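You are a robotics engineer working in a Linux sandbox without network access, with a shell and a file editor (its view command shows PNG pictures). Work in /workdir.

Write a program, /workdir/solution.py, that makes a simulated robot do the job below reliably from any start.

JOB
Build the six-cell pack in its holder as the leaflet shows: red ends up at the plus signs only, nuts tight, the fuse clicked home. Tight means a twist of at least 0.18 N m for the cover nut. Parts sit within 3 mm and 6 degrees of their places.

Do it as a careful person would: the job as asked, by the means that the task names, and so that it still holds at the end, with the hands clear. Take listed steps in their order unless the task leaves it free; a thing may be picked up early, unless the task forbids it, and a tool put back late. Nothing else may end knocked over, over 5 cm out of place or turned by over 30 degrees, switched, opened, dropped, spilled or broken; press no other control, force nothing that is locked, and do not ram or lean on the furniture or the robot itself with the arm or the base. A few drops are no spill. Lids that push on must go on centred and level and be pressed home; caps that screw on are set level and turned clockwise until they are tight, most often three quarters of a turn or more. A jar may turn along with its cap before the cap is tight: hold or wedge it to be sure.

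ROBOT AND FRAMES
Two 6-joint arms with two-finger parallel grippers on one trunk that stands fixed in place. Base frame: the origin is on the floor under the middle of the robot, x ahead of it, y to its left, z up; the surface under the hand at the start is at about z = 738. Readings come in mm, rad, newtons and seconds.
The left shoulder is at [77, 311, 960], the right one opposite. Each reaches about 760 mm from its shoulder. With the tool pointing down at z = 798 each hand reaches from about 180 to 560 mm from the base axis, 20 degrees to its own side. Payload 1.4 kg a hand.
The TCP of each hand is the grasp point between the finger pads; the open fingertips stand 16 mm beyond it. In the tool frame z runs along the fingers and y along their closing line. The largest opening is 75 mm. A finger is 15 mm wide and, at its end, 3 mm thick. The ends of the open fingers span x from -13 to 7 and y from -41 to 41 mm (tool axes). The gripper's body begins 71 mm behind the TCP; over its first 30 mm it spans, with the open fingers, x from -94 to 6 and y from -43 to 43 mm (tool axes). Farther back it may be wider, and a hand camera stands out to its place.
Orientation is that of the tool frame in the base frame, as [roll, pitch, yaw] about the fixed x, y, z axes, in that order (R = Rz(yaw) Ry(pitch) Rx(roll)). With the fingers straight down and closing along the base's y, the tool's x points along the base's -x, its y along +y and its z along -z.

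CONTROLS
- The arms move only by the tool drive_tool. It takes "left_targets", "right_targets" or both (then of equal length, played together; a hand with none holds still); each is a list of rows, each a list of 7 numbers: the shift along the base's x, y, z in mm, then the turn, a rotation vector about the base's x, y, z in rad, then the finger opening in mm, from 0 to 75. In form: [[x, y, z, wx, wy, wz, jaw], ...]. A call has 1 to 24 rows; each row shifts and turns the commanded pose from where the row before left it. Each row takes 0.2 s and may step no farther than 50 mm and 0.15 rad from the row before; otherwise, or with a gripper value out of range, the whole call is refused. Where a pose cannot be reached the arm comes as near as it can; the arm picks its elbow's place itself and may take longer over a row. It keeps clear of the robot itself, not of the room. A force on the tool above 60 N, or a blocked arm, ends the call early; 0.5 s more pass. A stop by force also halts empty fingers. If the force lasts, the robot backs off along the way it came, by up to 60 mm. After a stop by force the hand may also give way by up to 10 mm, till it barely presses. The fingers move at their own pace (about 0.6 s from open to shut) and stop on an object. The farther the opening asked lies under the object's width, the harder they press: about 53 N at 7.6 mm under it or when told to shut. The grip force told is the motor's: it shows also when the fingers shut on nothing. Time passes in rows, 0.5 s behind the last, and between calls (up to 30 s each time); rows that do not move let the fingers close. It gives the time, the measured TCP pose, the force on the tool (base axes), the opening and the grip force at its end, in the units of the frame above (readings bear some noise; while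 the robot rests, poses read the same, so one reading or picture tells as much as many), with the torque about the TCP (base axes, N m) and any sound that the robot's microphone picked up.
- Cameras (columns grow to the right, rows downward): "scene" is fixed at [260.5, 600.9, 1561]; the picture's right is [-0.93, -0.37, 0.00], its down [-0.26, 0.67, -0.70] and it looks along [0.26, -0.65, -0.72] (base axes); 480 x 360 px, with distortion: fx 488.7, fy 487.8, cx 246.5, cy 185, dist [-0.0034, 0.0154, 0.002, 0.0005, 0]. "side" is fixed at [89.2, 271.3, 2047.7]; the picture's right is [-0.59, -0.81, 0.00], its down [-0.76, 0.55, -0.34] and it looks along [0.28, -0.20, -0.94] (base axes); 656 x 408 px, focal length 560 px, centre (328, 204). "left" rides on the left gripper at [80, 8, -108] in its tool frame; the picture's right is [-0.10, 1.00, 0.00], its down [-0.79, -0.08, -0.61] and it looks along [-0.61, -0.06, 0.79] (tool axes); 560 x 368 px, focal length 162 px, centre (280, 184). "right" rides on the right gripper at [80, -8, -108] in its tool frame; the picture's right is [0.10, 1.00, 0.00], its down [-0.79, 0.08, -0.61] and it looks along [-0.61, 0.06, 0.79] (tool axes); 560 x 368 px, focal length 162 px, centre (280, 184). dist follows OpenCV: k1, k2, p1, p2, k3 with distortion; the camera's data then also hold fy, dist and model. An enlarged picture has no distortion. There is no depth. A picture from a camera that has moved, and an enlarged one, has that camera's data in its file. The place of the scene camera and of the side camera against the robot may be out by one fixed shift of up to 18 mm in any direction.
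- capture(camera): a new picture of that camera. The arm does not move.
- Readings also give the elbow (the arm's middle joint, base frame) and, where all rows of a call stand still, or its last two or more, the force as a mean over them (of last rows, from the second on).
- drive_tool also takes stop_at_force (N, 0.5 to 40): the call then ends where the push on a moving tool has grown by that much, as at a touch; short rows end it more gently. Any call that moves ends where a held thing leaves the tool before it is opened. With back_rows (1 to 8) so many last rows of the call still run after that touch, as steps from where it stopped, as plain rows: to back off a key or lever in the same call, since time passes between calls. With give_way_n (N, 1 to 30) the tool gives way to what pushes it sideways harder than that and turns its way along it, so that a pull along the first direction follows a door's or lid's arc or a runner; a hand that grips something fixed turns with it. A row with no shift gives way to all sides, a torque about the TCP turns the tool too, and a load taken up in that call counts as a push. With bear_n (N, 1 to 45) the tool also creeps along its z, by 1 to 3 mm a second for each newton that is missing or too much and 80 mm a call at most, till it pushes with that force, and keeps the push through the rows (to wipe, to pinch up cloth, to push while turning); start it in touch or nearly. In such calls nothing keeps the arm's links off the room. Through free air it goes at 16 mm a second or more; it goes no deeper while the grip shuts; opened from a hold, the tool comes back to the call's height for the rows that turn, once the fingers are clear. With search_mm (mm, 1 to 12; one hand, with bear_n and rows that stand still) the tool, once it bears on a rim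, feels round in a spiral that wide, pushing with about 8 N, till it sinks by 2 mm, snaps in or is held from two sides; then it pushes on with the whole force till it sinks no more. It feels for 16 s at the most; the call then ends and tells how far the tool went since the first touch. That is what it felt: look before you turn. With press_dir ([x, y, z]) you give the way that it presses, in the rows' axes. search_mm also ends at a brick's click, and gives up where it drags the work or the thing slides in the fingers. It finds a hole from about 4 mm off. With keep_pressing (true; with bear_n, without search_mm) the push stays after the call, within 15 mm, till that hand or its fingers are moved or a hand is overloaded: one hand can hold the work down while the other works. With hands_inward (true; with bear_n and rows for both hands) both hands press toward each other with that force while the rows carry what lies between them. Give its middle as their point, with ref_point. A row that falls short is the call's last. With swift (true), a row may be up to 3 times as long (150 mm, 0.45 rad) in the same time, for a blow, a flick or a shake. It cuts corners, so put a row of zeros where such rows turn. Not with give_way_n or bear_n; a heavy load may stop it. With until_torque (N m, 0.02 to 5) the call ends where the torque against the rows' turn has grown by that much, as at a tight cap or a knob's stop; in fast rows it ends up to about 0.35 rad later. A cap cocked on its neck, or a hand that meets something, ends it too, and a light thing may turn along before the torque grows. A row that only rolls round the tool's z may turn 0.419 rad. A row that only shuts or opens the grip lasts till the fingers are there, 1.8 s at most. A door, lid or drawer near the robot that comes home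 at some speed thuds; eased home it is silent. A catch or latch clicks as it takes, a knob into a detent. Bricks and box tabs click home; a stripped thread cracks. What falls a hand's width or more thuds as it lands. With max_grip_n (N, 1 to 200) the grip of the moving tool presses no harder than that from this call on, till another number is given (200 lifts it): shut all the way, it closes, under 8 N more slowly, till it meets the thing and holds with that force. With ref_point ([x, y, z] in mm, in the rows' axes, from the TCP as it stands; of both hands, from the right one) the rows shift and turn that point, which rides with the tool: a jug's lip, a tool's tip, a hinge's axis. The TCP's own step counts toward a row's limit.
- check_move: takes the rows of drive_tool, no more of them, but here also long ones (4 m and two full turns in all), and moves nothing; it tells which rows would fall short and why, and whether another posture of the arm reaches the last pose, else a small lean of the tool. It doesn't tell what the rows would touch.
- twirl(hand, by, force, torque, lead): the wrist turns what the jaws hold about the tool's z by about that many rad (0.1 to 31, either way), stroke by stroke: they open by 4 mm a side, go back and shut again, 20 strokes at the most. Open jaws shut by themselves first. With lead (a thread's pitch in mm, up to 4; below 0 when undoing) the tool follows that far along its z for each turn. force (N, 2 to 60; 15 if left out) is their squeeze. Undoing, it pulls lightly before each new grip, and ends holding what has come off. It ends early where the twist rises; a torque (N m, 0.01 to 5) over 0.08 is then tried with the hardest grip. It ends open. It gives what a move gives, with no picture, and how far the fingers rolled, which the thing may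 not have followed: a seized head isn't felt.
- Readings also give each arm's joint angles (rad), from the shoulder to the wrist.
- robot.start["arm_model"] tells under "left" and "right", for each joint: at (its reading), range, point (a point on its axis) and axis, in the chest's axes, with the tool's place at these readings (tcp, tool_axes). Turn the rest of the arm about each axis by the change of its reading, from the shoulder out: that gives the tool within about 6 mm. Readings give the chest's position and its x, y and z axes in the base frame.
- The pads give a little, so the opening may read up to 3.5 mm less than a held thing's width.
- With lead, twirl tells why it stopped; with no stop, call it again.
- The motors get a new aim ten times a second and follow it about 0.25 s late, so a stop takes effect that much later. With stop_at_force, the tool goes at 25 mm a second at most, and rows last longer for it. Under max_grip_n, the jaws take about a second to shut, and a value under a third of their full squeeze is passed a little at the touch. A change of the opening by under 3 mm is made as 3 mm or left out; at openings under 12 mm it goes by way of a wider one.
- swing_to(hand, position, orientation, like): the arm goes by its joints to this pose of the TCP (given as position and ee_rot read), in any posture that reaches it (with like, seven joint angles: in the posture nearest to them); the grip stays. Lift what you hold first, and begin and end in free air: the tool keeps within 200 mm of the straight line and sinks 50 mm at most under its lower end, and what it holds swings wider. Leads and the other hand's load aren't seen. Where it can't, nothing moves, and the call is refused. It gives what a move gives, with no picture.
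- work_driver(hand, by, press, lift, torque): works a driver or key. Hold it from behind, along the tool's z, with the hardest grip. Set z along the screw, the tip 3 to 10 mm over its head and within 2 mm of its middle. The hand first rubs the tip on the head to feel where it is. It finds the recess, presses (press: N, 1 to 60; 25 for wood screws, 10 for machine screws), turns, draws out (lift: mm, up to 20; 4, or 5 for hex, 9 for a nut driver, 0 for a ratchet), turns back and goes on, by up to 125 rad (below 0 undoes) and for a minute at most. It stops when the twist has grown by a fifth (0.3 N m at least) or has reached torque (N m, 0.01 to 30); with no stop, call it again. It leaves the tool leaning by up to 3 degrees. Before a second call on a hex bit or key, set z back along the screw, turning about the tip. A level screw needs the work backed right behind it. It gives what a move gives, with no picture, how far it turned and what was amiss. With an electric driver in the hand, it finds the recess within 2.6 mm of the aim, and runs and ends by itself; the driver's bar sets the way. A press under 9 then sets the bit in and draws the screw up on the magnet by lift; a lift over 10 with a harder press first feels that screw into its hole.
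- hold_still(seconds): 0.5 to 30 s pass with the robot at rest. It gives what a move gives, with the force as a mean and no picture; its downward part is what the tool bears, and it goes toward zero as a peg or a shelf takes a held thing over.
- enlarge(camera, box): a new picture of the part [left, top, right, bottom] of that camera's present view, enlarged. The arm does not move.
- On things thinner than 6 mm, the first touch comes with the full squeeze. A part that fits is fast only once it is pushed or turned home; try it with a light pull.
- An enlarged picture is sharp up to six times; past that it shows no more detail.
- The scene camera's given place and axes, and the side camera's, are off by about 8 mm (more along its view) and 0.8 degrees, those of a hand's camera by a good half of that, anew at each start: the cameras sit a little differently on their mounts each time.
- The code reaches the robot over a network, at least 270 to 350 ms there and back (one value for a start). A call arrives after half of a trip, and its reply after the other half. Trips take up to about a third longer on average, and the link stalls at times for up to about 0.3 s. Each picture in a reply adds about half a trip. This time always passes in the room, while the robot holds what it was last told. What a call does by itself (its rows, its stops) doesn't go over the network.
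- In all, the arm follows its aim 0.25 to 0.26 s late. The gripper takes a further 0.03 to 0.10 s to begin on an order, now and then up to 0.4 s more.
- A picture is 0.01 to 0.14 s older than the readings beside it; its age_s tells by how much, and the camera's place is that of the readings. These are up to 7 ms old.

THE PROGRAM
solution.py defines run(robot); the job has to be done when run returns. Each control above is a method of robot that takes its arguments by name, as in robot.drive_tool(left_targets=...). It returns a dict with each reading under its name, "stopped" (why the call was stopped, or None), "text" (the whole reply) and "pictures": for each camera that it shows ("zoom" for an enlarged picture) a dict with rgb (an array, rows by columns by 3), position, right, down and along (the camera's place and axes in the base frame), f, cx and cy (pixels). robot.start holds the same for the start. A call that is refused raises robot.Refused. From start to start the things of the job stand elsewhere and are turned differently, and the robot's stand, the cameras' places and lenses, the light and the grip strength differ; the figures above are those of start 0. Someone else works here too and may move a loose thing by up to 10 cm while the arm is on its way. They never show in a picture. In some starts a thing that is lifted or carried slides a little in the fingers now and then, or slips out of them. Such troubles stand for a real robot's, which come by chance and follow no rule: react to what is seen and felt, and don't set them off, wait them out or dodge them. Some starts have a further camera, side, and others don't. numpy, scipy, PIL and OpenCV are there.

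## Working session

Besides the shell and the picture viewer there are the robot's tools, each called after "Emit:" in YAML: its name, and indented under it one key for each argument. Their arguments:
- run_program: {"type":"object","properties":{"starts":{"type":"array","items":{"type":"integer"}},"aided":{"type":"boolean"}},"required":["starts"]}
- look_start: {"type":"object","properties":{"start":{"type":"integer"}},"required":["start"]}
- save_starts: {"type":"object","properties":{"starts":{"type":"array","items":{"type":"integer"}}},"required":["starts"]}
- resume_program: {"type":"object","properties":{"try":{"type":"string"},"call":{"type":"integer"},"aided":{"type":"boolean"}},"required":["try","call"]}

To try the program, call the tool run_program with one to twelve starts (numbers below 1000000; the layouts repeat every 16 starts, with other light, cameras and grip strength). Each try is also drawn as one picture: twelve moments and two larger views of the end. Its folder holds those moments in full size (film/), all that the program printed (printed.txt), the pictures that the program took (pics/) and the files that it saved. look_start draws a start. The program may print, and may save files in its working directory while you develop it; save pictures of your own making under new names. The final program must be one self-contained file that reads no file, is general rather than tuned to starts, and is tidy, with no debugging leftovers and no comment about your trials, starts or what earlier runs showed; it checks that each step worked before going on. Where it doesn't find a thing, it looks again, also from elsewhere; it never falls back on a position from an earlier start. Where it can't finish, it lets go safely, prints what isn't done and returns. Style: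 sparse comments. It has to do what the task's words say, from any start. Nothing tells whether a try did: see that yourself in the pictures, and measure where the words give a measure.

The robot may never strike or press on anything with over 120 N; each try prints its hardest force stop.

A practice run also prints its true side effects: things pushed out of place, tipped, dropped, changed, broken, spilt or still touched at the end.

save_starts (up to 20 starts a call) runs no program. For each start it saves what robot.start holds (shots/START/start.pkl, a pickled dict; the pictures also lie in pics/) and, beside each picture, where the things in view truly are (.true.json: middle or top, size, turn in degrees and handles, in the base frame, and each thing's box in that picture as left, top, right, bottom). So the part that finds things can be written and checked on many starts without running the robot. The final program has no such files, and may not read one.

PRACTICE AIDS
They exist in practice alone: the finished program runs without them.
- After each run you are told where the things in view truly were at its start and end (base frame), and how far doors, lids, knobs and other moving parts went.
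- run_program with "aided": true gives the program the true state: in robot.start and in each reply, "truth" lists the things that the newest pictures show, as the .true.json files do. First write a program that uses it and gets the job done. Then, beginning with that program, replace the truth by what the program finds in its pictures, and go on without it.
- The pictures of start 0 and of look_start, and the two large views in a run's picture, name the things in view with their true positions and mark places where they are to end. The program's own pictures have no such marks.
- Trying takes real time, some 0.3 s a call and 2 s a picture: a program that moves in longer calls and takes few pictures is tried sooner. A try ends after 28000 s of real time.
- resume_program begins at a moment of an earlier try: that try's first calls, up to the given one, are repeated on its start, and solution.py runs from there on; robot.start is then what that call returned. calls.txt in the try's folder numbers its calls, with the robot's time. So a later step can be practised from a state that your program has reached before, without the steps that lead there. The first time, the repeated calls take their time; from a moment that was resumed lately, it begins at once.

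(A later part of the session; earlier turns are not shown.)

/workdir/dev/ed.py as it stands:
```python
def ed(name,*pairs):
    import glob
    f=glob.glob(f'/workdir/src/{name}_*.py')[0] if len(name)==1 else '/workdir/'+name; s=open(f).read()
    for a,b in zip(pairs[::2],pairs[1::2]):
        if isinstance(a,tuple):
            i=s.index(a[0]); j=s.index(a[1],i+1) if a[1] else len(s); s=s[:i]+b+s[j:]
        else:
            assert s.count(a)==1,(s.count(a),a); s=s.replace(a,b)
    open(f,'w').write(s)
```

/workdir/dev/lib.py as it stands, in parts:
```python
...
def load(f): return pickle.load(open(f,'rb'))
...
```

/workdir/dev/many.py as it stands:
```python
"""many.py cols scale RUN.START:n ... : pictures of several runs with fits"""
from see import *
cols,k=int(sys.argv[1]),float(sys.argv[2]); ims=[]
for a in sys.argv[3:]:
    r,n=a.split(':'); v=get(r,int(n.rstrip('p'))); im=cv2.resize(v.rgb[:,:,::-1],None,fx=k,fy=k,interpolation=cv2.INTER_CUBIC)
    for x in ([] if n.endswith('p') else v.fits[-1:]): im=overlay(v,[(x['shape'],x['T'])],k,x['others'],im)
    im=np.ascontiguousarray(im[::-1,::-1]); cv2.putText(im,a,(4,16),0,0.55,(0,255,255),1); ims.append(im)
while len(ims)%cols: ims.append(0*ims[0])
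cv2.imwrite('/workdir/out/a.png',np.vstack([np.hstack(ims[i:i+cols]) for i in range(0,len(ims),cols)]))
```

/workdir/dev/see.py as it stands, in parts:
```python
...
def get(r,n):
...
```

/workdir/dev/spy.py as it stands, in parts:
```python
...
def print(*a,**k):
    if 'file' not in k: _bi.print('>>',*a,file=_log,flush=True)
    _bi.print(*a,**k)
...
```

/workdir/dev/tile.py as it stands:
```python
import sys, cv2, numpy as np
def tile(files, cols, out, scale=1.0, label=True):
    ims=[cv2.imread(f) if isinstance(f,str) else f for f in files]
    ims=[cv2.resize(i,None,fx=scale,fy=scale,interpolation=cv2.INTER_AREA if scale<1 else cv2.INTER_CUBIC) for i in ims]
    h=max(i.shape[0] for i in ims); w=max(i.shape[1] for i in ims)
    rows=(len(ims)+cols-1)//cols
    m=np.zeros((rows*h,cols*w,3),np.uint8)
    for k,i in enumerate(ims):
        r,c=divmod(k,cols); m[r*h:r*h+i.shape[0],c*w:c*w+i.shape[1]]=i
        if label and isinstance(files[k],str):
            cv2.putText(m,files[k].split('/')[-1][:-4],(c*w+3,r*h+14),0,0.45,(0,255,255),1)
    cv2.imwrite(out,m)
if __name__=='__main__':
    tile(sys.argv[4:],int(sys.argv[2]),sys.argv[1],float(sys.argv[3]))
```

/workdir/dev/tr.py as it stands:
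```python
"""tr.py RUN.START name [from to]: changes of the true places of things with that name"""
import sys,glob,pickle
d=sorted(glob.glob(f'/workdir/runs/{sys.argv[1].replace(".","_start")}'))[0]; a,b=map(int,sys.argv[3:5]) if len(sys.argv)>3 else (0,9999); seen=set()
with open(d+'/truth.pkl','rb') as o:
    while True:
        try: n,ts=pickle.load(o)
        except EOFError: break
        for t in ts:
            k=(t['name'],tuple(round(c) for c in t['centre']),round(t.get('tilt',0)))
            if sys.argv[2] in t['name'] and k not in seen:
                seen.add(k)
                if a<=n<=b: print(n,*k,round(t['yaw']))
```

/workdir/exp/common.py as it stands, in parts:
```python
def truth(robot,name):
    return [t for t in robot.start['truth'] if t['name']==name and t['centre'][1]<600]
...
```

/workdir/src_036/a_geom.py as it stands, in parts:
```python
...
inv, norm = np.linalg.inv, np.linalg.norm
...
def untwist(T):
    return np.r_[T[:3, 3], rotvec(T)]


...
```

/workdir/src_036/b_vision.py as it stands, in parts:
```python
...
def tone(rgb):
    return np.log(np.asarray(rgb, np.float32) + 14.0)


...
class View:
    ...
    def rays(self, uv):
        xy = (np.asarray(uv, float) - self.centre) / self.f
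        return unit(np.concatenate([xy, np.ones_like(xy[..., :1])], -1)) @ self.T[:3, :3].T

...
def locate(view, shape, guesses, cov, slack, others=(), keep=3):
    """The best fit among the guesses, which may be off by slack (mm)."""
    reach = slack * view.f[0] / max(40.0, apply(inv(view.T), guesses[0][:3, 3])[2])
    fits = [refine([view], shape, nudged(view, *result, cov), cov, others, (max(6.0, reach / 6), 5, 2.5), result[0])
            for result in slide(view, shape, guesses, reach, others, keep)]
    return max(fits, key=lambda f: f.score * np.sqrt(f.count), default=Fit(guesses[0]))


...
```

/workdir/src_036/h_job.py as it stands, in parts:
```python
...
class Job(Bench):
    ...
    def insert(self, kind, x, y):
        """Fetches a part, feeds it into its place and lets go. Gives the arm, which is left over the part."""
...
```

```bash
cd /workdir && cat dev/lib.py | head -30; cat > dev/refit.py <<'EOF'
"""refit.py RUN.START n... : repeats the logged locate calls with the present code"""
from see import *
for a in sys.argv[1:]:
    r,ns=a.split(':')
    for n in ns.split(','):
        v=get(r,int(n))
        for x in v.fits:
            f=locate(v,x['shape'],x['guesses'],x['cov'],x['slack'],x['others'],4)
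            print(r,n,f"{x['score']:.2f} -> {f.score:.2f} n{f.count} good {f.good}",np.round(untwist(inv(x['T'])@f.T)*(1,1,1,57,57,57),1), 'vs first guess',np.round(untwist(inv(v.fits[0]['guesses'][0])@f.T)*(1,1,1,57,57,57),1))
EOF
python dev/refit.py 036.56:269,280,363,366,445,525 033.24:280
python - <<'EOF'
import sys; sys.path.insert(0,'/workdir/dev')
from ed import ed
ed('b','np.clip(upward, -0.3, 1)','np.clip(upward, 0, 1)',
'''        change = np.subtract(*np.split(tone(colour), 2))
''','''        colour[np.isinf(depth) & (rays[:, 2] > -0.15)] = np.nan
        change = np.subtract(*np.split(tone(colour), 2))
''')
EOF
python dev/refit.py 036.56:269,280,363,366,445,525 033.24:280
```

```text
import glob, pickle, json, sys, os, time
os.environ['OMP_NUM_THREADS']=os.environ['OPENBLAS_NUM_THREADS']='1'
for _f in sorted(glob.glob('/workdir/src/[a-y]_*.py')):
    exec(compile(open(_f).read(), _f, 'exec'))
np.set_printoptions(precision=2, suppress=True, linewidth=200)
from tile import tile
def load(f): return pickle.load(open(f,'rb'))
def campose(p):
    U,_,V=np.linalg.svd(np.c_[p['right'],p['down'],p['along']]); return pose(p['position'],U@V)
def overlay(view, items, k=2, others=(), img=None):
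    im=cv2.resize(view.rgb[:,:,::-1],None,fx=k,fy=k,interpolation=cv2.INTER_CUBIC) if img is None else img
    for shape,T in items:
        o=Outline(view,shape,T,others)
        if not len(o.uv): continue
        off,w=o.candidates(view,2.5); good=((abs(off)<1)&(w>0.3)).any(1)
        for uv,g in zip(o.uv,good):
            cv2.circle(im,tuple(int(round(16*((c+0.5)*k-0.5))) for c in uv),16,(0,255,0) if g else (255,0,255),-1,cv2.LINE_AA,4)
    return im
def bundle(make, dims, items, fixed=(), rounds=3, cov=None, wprior=0.05):
    """items: list of [view, T, others]; adjusts dims jointly with the poses"""
    names=[n for n in dims if n not in fixed]
    for it in range(rounds):
        shape=make(**dims); H=np.eye(len(names))*wprior; g=np.zeros(len(names)); shapes={}
        for n in names:
            for e in (0.002,-0.002):
                s=make(**{**dims,n:dims[n]+e})
                if len(next(shape_edges(s,np.array([100.,50,100]))))==len(next(shape_edges(shape,np.array([100.,50,100])))): shapes[n]=(s,e); break
        sc=[]
        for item in items:
            view,T,others=item[:3]; c=item[3] if len(item)>3 else spread(20,10)
036.56 269 0.65 -> 0.65 n89 good True [-0.  0.  0.  0. -0.  0.] vs first guess [ 3.5 -1.5 -0.1 -0.1  0.3  0.2]
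036.56 269 0.67 -> 0.67 n100 good True [ 0.  0.  0.  0.  0. -0.] vs first guess [ 3.8 -0.6 -0.1 -0.3  0.4  2.8]
036.56 269 0.66 -> 0.66 n95 good True [ 0.  0.  0.  0.  0. -0.] vs first guess [ 4.5 -1.1 -0.1 -0.2  0.4  1.7]
036.56 280 0.47 -> 0.47 n56 good False [ 0.  0.  0.  0.  0. -0.] vs first guess [-0.3  0.5  0.1 -0.9 -0.4 -0.6]
036.56 280 0.52 -> 0.52 n156 good True [0. 0. 0. 0. 0. 0.] vs first guess [  0.3  -2.1  16.1  -0.  -17.9  -1.7]
036.56 363 0.51 -> 0.51 n66 good True [ 0.  0.  0.  0.  0. -0.] vs first guess [-0.8 -2.9 -1.5 -0.4  0.1 -0.7]
036.56 363 0.57 -> 0.57 n76 good True [ 0.  0.  0.  0.  0. -0.] vs first guess [-5.5 -1.  -2.9 -0.1  0.4 -0.6]
036.56 366 0.38 -> 0.44 n57 good False [-0.5  1.2 -0.1  0.   0.  -0.2] vs first guess [-0.3  2.2  0.2  0.1 -0.3 -0.4]
036.56 366 0.39 -> 0.39 n63 good False [-0. -0.  0. -0. -0. -0.] vs first guess [ -6.5  -2.7 -19.9  -0.1  23.5   0.2]
036.56 445 0.50 -> 0.52 n62 good True [-0.3 -1.1 -0.1 -0.  -0.   0.1] vs first guess [-0.7 -1.4  0.9 -1.3 -0.2 -0.3]
036.56 445 0.56 -> 0.56 n70 good True [0. 0. 0. 0. 0. 0.] vs first guess [-2.6 -2.5  0.5 -0.6 -0.4 -2.4]
036.56 525 0.50 -> 0.50 n64 good False [0. 0. 0. 0. 0. 0.] vs first guess [-0.5 -0.2 -1.2 -0.5  0.  -0.8]
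036.56 525 0.50 -> 0.50 n62 good False [0. 0. 0. 0. 0. 0.] vs first guess [-5.  -0.8 -2.1 -0.5 -0.4 -0.7]
033.24 280 0.29 -> 0.37 n46 good False [ 0.2 -2.7  0.1 -0.   0.   0.4] vs first guess [-0.2 -1.3 -1.8 -0.   0.7 -0. ]
033.24 280 0.45 -> 0.53 n94 good True [ -8.2   3.1 -18.4   1.5  31.2  -0.2] vs first guess [ -6.9   2.7 -13.    1.3  22.1  -0.1]
036.56 269 0.65 -> 0.99 n120 good True [-4.1  0.9 -0.3  0.  -0.1 -0.3] vs first guess [-0.6 -0.6 -0.4 -0.1  0.2 -0.1]
036.56 269 0.67 -> 0.99 n120 good True [-4.4  0.3 -0.3  0.2 -0.1 -2.9] vs first guess [-0.6 -0.6 -0.4 -0.1  0.2 -0.1]
036.56 269 0.66 -> 0.95 n120 good True [-0.6  0.6 -0.1  0.   0.  -0. ] vs first guess [ 3.9 -0.5 -0.2 -0.2  0.4  1.7]
036.56 280 0.47 -> 0.88 n104 good True [-0.5 -1.8 -1.1  0.3  1.2 -1.2] vs first guess [-0.8 -1.2 -0.9 -0.5  0.7 -1.8]
036.56 280 0.52 -> 0.95 n107 good True [-10.3   1.6 -15.4  -0.7  18.3  -0.5] vs first guess [-4.7 -0.3 -1.7 -0.4  0.4 -2.3]
036.56 363 0.51 -> 0.94 n118 good True [ 0.1  2.6 -0.7 -0.8  0.9  2.9] vs first guess [-0.7 -0.2 -2.3 -1.2  1.   2.2]
036.56 363 0.57 -> 0.98 n119 good True [ 0.4  2.  -0.1 -0.7  0.3  2.4] vs first guess [-5.   1.  -3.1 -0.9  0.7  1.8]
036.56 366 0.38 -> 0.69 n78 good True [-1.2  0.5 -0.2 -0.1 -0.2  0.3] vs first guess [-1.   1.5  0.1 -0.  -0.4  0.1]
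036.56 366 0.39 -> 0.97 n115 good True [ -4.9   6.2  17.9  -0.9 -22.9   1.7] vs first guess [-3.9  3.6 -1.5 -0.6  0.6  2. ]
036.56 445 0.50 -> 0.59 n64 good True [-0.1 -0.9 -2.   0.7  0.2 -1.7] vs first guess [-0.5 -1.2 -1.  -0.6 -0.  -2. ]
036.56 445 0.56 -> 0.83 n95 good True [ 2.2 -0.3 -0.6 -0.1  1.4  0.3] vs first guess [-0.4 -2.9 -0.  -0.7  1.  -2. ]
036.56 525 0.50 -> 0.88 n109 good True [ 0.6 -2.3 -0.9  0.2  1.2 -0.5] vs first guess [ 0.1 -2.6 -2.  -0.3  1.2 -1.3]
036.56 525 0.50 -> 0.86 n108 good True [ 5.4 -1.8  0.1  0.2  1.6 -0.6] vs first guess [ 0.3 -2.7 -2.  -0.3  1.2 -1.3]
033.24 280 0.29 -> 0.92 n108 good True [ 0.2 -1.7  0.  -0.2  0.   1. ] vs first guess [-0.2 -0.4 -1.9 -0.3  0.8  0.6]
033.24 280 0.45 -> 0.93 n110 good True [ 0.7 -0.2 -8.6 -0.1  9.9  0.6] vs first guess [ 0.3 -0.5 -1.8 -0.3  0.8  0.6]
```

```bash
cd /workdir && sed -i "s#glob.glob('/workdir/src/\[a-y\]_\*.py')#glob.glob('/workdir/'+os.environ.get('SRC','src')+'/[a-y]_*.py')#" dev/lib.py && cat > dev/regress.py <<'EOF'
"""SRC=dir regress.py RUN every out.pkl : repeats a sample of logged locate calls;  regress.py cmp a b"""
from see import *
if sys.argv[1]=='cmp':
    A,B=load(sys.argv[2]),load(sys.argv[3]); n=0
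    for k in A:
        (s,c,T),(s2,c2,T2)=A[k],B[k]; d=untwist(inv(T)@T2)*(1,1,1,57,57,57)
        if (abs(s-s2)>0.06 or abs(d[:5]).max()>1.0) and max(s,s2)>0.5: n+=1; print(*k,f'{s:.2f}/{c} -> {s2:.2f}/{c2}',np.round(d,1))
    print(n,'of',len(A)); sys.exit()
out={}
for f in sorted(glob.glob(f'/workdir/runs/{sys.argv[1]}_*/v/*.fits'))[::int(sys.argv[2])]:
    r=f.split('/')[3].replace('_start','.'); n=int(f[-9:-5]); v=get(r,n)
    for i,x in enumerate(v.fits):
        if len(x['guesses'])>3: continue
        g=locate(v,x['shape'],x['guesses'],x['cov'],x['slack'],x['others'],2)
        out[r,n,i,v.d['who'],next((k for k,y in list(globals().items()) if y is x['shape']),'?')]=g.score,g.count,g.T
pickle.dump(out,open(sys.argv[3],'wb'))
EOF
(SRC=src_036 timeout 500 python dev/regress.py 036 5 out/r0.pkl & timeout 500 python dev/regress.py 036 5 out/r1.pkl; wait); python dev/regress.py cmp out/r0.pkl out/r1.pkl | cut -c1-150 | tail -30
```

```text
036.35 676 3 views<read FUSE 0.90/134 -> 0.93/112 [ 0.   1.6 -0.5 -1.4  0.3  0.6]
036.38 705 2 skew<rise COVER 0.75/286 -> 0.86/326 [-0.  -0.1  0.1  0.1 -0.  -0. ]
036.39 191 2 views<read MINUS_CELL 0.65/50 -> 0.72/53 [ 0.   0.3  0.1 -0.4 -0.2  0. ]
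036.41 194 2 views<read MINUS_CELL 0.76/42 -> 0.83/45 [-0.   0.2 -0.1  0.5  0.1  0. ]
036.41 684 3 views<read FUSE 0.79/141 -> 0.88/129 [ 0.  -0.   0.  -0.1  0.  -0. ]
036.43 187 4 views<read MINUS_CELL 0.87/145 -> 0.86/143 [ 0.2  1.6  0.8  1.1 -0.2  0. ]
036.43 676 2 views<read COVER 0.89/212 -> 0.88/205 [-1.8  1.2 -0.1  0.2  0.2  0.1]
036.43 676 3 views<read FUSE 0.82/140 -> 0.89/126 [-0.  -0.2  0.  -0.2 -0.1 -0.2]
036.43 691 3 views<read FUSE 0.85/122 -> 0.86/102 [ 0.1  2.3  0.6 -0.   2.1 -0.2]
036.44 663 3 views<read FUSE 0.92/165 -> 0.93/139 [ 0.  -0.3  0.  -1.  -0.   0.2]
036.45 683 1 sight<pick FUSE 0.88/198 -> 0.88/192 [ 0.2 -0.   0.  -0.  -1.2 -1.5]
036.45 721 3 views<read FUSE 0.83/115 -> 0.84/118 [ 0.1  2.3  0.3 -1.7 -0.6  2. ]
036.46 360 2 views<read COVER 0.64/202 -> 0.72/228 [-0.  -0.1  1.2 -0.   1.1  0.6]
036.46 360 3 views<read COVER 0.47/158 -> 0.73/231 [ 3.2 -4.7 -1.2 -0.5 -1.6  2.4]
036.46 397 2 views<read COVER 0.73/160 -> 0.75/161 [-1.2 -0.1 -0.   0.1 -0.  -0.3]
036.46 846 3 views<read FUSE 0.91/163 -> 0.92/147 [-0.   2.5 -0.8 -1.1 -0.2 -0.8]
036.46 861 3 views<read FUSE 0.88/139 -> 0.91/118 [-0.   1.  -0.2 -2.2 -0.1 -0.3]
036.47 97 2 views<read PLUS_CELL 0.93/131 -> 0.93/135 [ 0.   0.2  0.4 -1.2 -0.1 -0. ]
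036.47 313 4 views<read COVER 0.89/292 -> 0.96/315 [-0.  -0.  -0.1 -0.   0.1 -0. ]
036.49 188 2 views<read MINUS_CELL 0.75/110 -> 0.83/118 [ 0.1  0.1  0.  -0.1 -0.3  0. ]
036.56 71 2 views<read PLUS_CELL 0.78/112 -> 0.88/114 [-0.   0.1  0.1 -0.2  0.   0. ]
036.56 149 0 sight_held<pick MINUS_CELL 0.73/89 -> 0.81/98 [-0.1 -0.6 -0.2 -0.4  0.  -0. ]
036.56 193 2 views<read MINUS_CELL 0.77/43 -> 0.91/50 [ 0.1  0.   0.  -0.3  0.  -0. ]
036.56 363 0 sight_held<pick BOARD 0.51/66 -> 0.94/118 [ 0.1  2.6 -0.7 -0.8  0.9  2.9]
036.56 449 0 sight_held<set_down BOARD 0.63/88 -> 0.79/92 [-0.4 -0.5 -0.7  0.2  0.6 -0.8]
036.56 514 0 sight<pick BOARD 0.84/396 -> 0.88/422 [-1.5 -0.1  0.2 -0.1  0.1 -0.2]
036.56 573 0 sight<pick BOARD 0.63/59 -> 0.90/104 [-3.1  1.4 -0.3 -0.  -0.1 -0.1]
036.56 596 2 views<read BOARD 0.78/104 -> 0.84/98 [ 0.1  0.2 -0.1 -0.1  0.1  0.3]
036.56 1052 2 views<read COVER 0.83/317 -> 0.91/349 [ 0.  -0.   0.  -0.1 -0.   0. ]
31 of 1859
```

```bash
cd /workdir && python dev/many.py 3 0.7 036.35:676 036.43:691 036.45:721 036.46:846 036.46:861 036.44:663; cp -r src /tmp/srcb && sed -i 's/np.clip(upward, 0, 1)/np.clip(upward, -0.3, 1)/' /tmp/srcb/b_vision.py && SRC=../tmp/srcb python dev/refit.py 036.56:269,280,363,366,445,525 033.24:280 | cut -c1-45
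```

```text
036.56 269 0.65 -> 0.95 n148 good True [ 0.3 
036.56 269 0.67 -> 0.95 n146 good True [ 1.  
036.56 269 0.66 -> 0.95 n152 good True [-0.1 
036.56 280 0.47 -> 0.85 n129 good True [ 0.3 
036.56 280 0.52 -> 0.86 n126 good True [-10.3
036.56 363 0.51 -> 0.86 n136 good True [-0.1 
036.56 363 0.57 -> 0.89 n141 good True [ 0.5 
036.56 366 0.38 -> 0.58 n87 good True [ 0.8  
036.56 366 0.39 -> 0.78 n118 good True [ -4.8
036.56 445 0.50 -> 0.57 n80 good True [-0.   
036.56 445 0.56 -> 0.79 n117 good True [ 0.7 
036.56 525 0.50 -> 0.85 n136 good True [ 0.7 
036.56 525 0.50 -> 0.85 n134 good True [ 4.  
033.24 280 0.29 -> 0.75 n113 good True [ 0.6 
033.24 280 0.45 -> 0.75 n113 good True [ 0.7 
```

View /workdir/out/a.png

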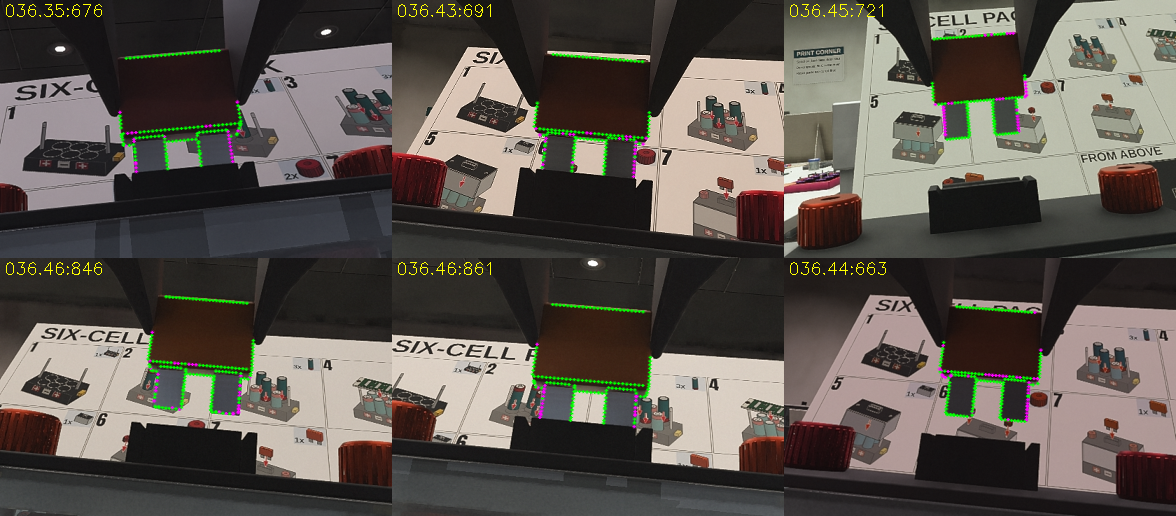

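```bash
cd /workdir && cp /tmp/srcb/b_vision.py src/ && timeout 500 python dev/regress.py 036 5 out/r1.pkl; python dev/regress.py cmp out/r0.pkl out/r1.pkl | cut -c1-150 | tail -30; python dev/lg.py 036.46; python dev/tr.py 036.46 fuse 0 800 | head
```

```text
036.35 200 2 views<read MINUS_CELL 0.84/71 -> 0.84/75 [ 0.2 -0.3  0.  -0.4 -1.1 -0. ]
036.38 705 2 skew<rise COVER 0.75/286 -> 0.86/326 [-0.  -0.1  0.1  0.1 -0.  -0. ]
036.39 191 2 views<read MINUS_CELL 0.65/50 -> 0.72/53 [ 0.   0.3  0.1 -0.4 -0.2  0. ]
036.39 650 3 views<read FUSE 0.82/128 -> 0.90/138 [-0.  -0.1  0.  -0.1 -0.1 -0.2]
036.41 194 2 views<read MINUS_CELL 0.76/42 -> 0.85/46 [-0.   0.2 -0.1  0.5  0.1  0. ]
036.41 684 3 views<read FUSE 0.79/141 -> 0.91/168 [-0.2  3.2 -0.5  2.6  0.1 -0. ]
036.43 187 4 views<read MINUS_CELL 0.87/145 -> 0.86/143 [ 0.2  1.6  0.8  1.1 -0.2  0. ]
036.43 676 2 views<read COVER 0.89/212 -> 0.88/205 [-1.8  1.2 -0.1  0.2  0.2  0.1]
036.45 721 3 views<read FUSE 0.83/115 -> 0.84/118 [ 0.1  2.3  0.3 -1.7 -0.6  2. ]
036.46 360 2 views<read COVER 0.64/202 -> 0.71/225 [-0.  -0.2  1.2 -0.   1.   0.6]
036.46 360 3 views<read COVER 0.47/158 -> 0.73/230 [ 3.2 -4.7 -1.2 -0.5 -1.6  2.4]
036.46 397 2 views<read COVER 0.73/160 -> 0.75/161 [-1.2 -0.1 -0.   0.1 -0.  -0.3]
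036.46 861 3 views<read FUSE 0.88/139 -> 0.94/146 [ 0.   1.7 -0.5 -1.5  0.1  0.1]
036.47 97 2 views<read PLUS_CELL 0.93/131 -> 0.94/136 [ 0.   0.3  0.4 -1.2 -0.1 -0. ]
036.47 313 4 views<read COVER 0.89/292 -> 0.96/315 [-0.  -0.  -0.1 -0.   0.1 -0. ]
036.49 188 2 views<read MINUS_CELL 0.75/110 -> 0.83/119 [ 0.1  0.1  0.  -0.1 -0.3  0. ]
036.56 71 2 views<read PLUS_CELL 0.78/112 -> 0.88/114 [-0.   0.   0.1 -0.2  0.   0. ]
036.56 97 2 views<read PLUS_CELL 0.82/109 -> 0.88/117 [-0.1  0.1  0.  -0.1  0.2 -0. ]
036.56 149 0 sight_held<pick MINUS_CELL 0.73/89 -> 0.80/97 [-0.1 -0.6 -0.2 -0.4  0.  -0. ]
036.56 193 2 views<read MINUS_CELL 0.77/43 -> 0.91/50 [ 0.1  0.   0.  -0.3  0.  -0. ]
036.56 363 0 sight_held<pick BOARD 0.51/66 -> 0.86/136 [-0.1  2.7 -0.8 -0.8  0.9  2.9]
036.56 514 0 sight<pick BOARD 0.84/396 -> 0.88/421 [-1.5 -0.1  0.2 -0.1  0.1 -0.2]
036.56 573 0 sight<pick BOARD 0.63/59 -> 0.93/132 [ 1.1  1.5  0.  -0.   0.1 -0.2]
036.56 596 2 views<read BOARD 0.78/104 -> 0.86/129 [ 0.1  0.2 -0.  -0.1  0.1  0.3]
036.56 1052 2 views<read COVER 0.83/317 -> 0.91/349 [ 0.  -0.   0.  -0.1 -0.   0. ]
25 of 1859
== 036_start46
 |0@42 l2.1 |1@79 r2.0 |2@118 l2.0 |3@165 l1.4 |4@201 l1.3 |5@230 l1.3 |6@259 via r1.5 l1.5 |7@331 via l0.9 |8@405 l1.7 |9@578 r1.3 |10@724 via l1.6
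   727 >> fuse: the fuse is not as it was seen
 via l0.0 via r1.6 r1.6
   NOTE 908 heard: snap
   916 >> The pack is built.
 calls 916 real 2129.85 cpu 112.31
1 plug-in fuse (387, 179, 756) 108 91
1 fuse block (479, 157, 752) 0 -86
273 plug-in fuse (387, 180, 755) 107 92
274 plug-in fuse (406, 180, 759) 180 105
788 plug-in fuse (406, 177, 759) 180 104
789 plug-in fuse (404, 179, 795) 180 104
791 plug-in fuse (305, 54, 810) 120 89
793 plug-in fuse (305, 54, 765) 122 89
794 plug-in fuse (303, 56, 763) 122 88
795 plug-in fuse (303, 56, 759) 122 88
```

```bash
cd /workdir && python dev/lg.py 036.46 259 276 | cut -c1-150 | grep -v "sight BOARD"; python dev/tr.py 036.46 board 0 280; python dev/see.py 036.46 3 0.7 263p 266p 727
```

```text
== 036_start46
 @259 rise MINUS_CELL s0.92 n112 [544.6 52 758.8] [0.4 0.3 51.4] moved[0.3 0.2 0.2]
 RISE red-down cell 0.24
STEP 6 call 259 t=407/215 cpu 32
STOPOVER right ease 1.49 w49.0 sw0 x0 from [339 139.5 762.5] y38 t20 to [342.2 -183.7 763.1] y120 t20
PICK contact board right ease 1.49 w49.0 sw0 x0 from [339 139.5 762.5] y38 t20 to [342.2 -183.7 763.1] y120 t20
#261 l cross n25 [250 400 950] y10 t-0 miss[2.2 -0.7 -2.3] F[1 0 0] w29.8/0 
#263 r cross n36 [338.8 139.6 812] y38 t20 miss[0.3 -2.3 -4.3] F[2 4 0] w69.1/0 
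#265 r pick n3 [338.2 142.6 783.6] y39 t20 miss[-0 -2.3 -3.2] F[-4 -7 1] w69.1/0 
#266 r trim n1 [338.2 142.6 783.6] y39 t20 miss[0.6 -1.2 -2.3] F[-7 -9 0] w69.1/0 
#267 r trim n1 [338.2 142.6 783.6] y39 t20 miss[0.6 -0 -2.3] F[0 0 1] w69.1/0 
#268 r trim n1 [338.2 142.6 783.6] y39 t20 miss[-0.2 -0.3 -1.6] F[0 0 -2] w69.1/0 
#270 r pick n3 [337.7 143.2 764.3] y39 t20 miss[0.8 1.1 2.5] F[5 6 -1] w69.1/0 
#271 r trim n1 [337.7 143.2 764.3] y39 t20 miss[0.4 0.9 1.5] F[1 1 1] w69.1/0 
#272 r trim n1 [337.7 143.2 764.3] y39 t20 miss[-0.4 -0.6 0.3] F[1 2 2] w69.1/0 
#273 r pick grip 0 F[2 3 2] w48.0/55
#274 r pick n5 [337.7 143.2 804.3] y39 t20 miss[-0.8 -3.2 -8.2] F[5 8 -1] w48.0/55 
 @275 sight_held BOARD s0.87 n639 [338.8 144.3 777.3] [0.1 -0.9 -141.3] moved[-1.3 -1.7 1]
 @275 sight_held BOARD s0.86 n637 [338.8 144.3 777.4] [0.1 -0.9 -141.3] moved[-4.7 -4.4 -0.1]
1 contact board (355, 135, 747) 0 -143
274 contact board (353, 133, 778) 1 -143
276 contact board (344, -187, 878) 1 -62
277 contact board (343, -188, 799) 1 -62
279 contact board (344, -188, 755) 1 -62
280 contact board (345, -188, 753) 0 -62Traceback (most recent call last):
  File "/workdir/dev/see.py", line 20, in <module>
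    plain=n.endswith('p'); v=get(r,int(n.rstrip('p'))); im=cv2.resize(v.rgb[:,:,::-1],None,fx=k,fy=k,interpolation=cv2.INTER_CUBIC)
                             ~~~^^^^^^^^^^^^^^^^^^^^^^
  File "/workdir/dev/see.py", line 5, in get
    d=load(f'{run_dir(r)}/v/{n:04d}.pkl'); d['rgb']=cv2.imread(f'{run_dir(r)}/v/{n:04d}.png')[:,:,::-1].copy()
  File "/workdir/dev/lib.py", line 7, in load
    def load(f): return pickle.load(open(f,'rb'))
                                    ~~~~^^^^^^^^
FileNotFoundError: [Errno 2] No such file or directory: '/workdir/runs/036_start46/v/0263.pkl'
```

View /workdir/out/a.png

```text
The path /workdir/out/a.png does not exist. Please provide a valid path.
```

```bash
cd /workdir && python dev/see.py 036.46 3 0.7 264p 275p 727; python dev/tr.py 036.46 fuse 790 916 | tail -12; python - <<'EOF'
import pickle,glob
for d in sorted(glob.glob('/workdir/runs/03[346]_*')):
    try:
        n,t=pickle.load(open(d+'/truth.pkl','rb'))
    except Exception as e: print(d[-11:],'none'); continue
    if d.endswith('32'): print(t[0])
EOF
```

```text
871 plug-in fuse (568, 40, 861) 6 -89
872 plug-in fuse (568, 40, 861) 5 -88
874 plug-in fuse (568, 40, 860) 5 -88
875 plug-in fuse (568, 40, 859) 5 -87
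880 plug-in fuse (569, 40, 859) 2 -87
895 plug-in fuse (569, 39, 859) 3 -87
900 plug-in fuse (569, 39, 859) 2 -87
904 plug-in fuse (569, 39, 858) 2 -87
907 plug-in fuse (569, 39, 858) 1 -87
908 plug-in fuse (569, 40, 854) 1 -87
909 plug-in fuse (568, 40, 854) 1 -87
910 plug-in fuse (569, 40, 854) 0 -87
033_start21 none
033_start22 none
034_start21 none
034_start37 none
{'name': 'round cell', 'centre': [355.0, 91.0, 773.0], 'size': [21.0, 21.0, 70.0], 'yaw': 73.0, 'tilt': 0, 'foot_top_z': [738.0, 808.0]}
036_start38 none
```

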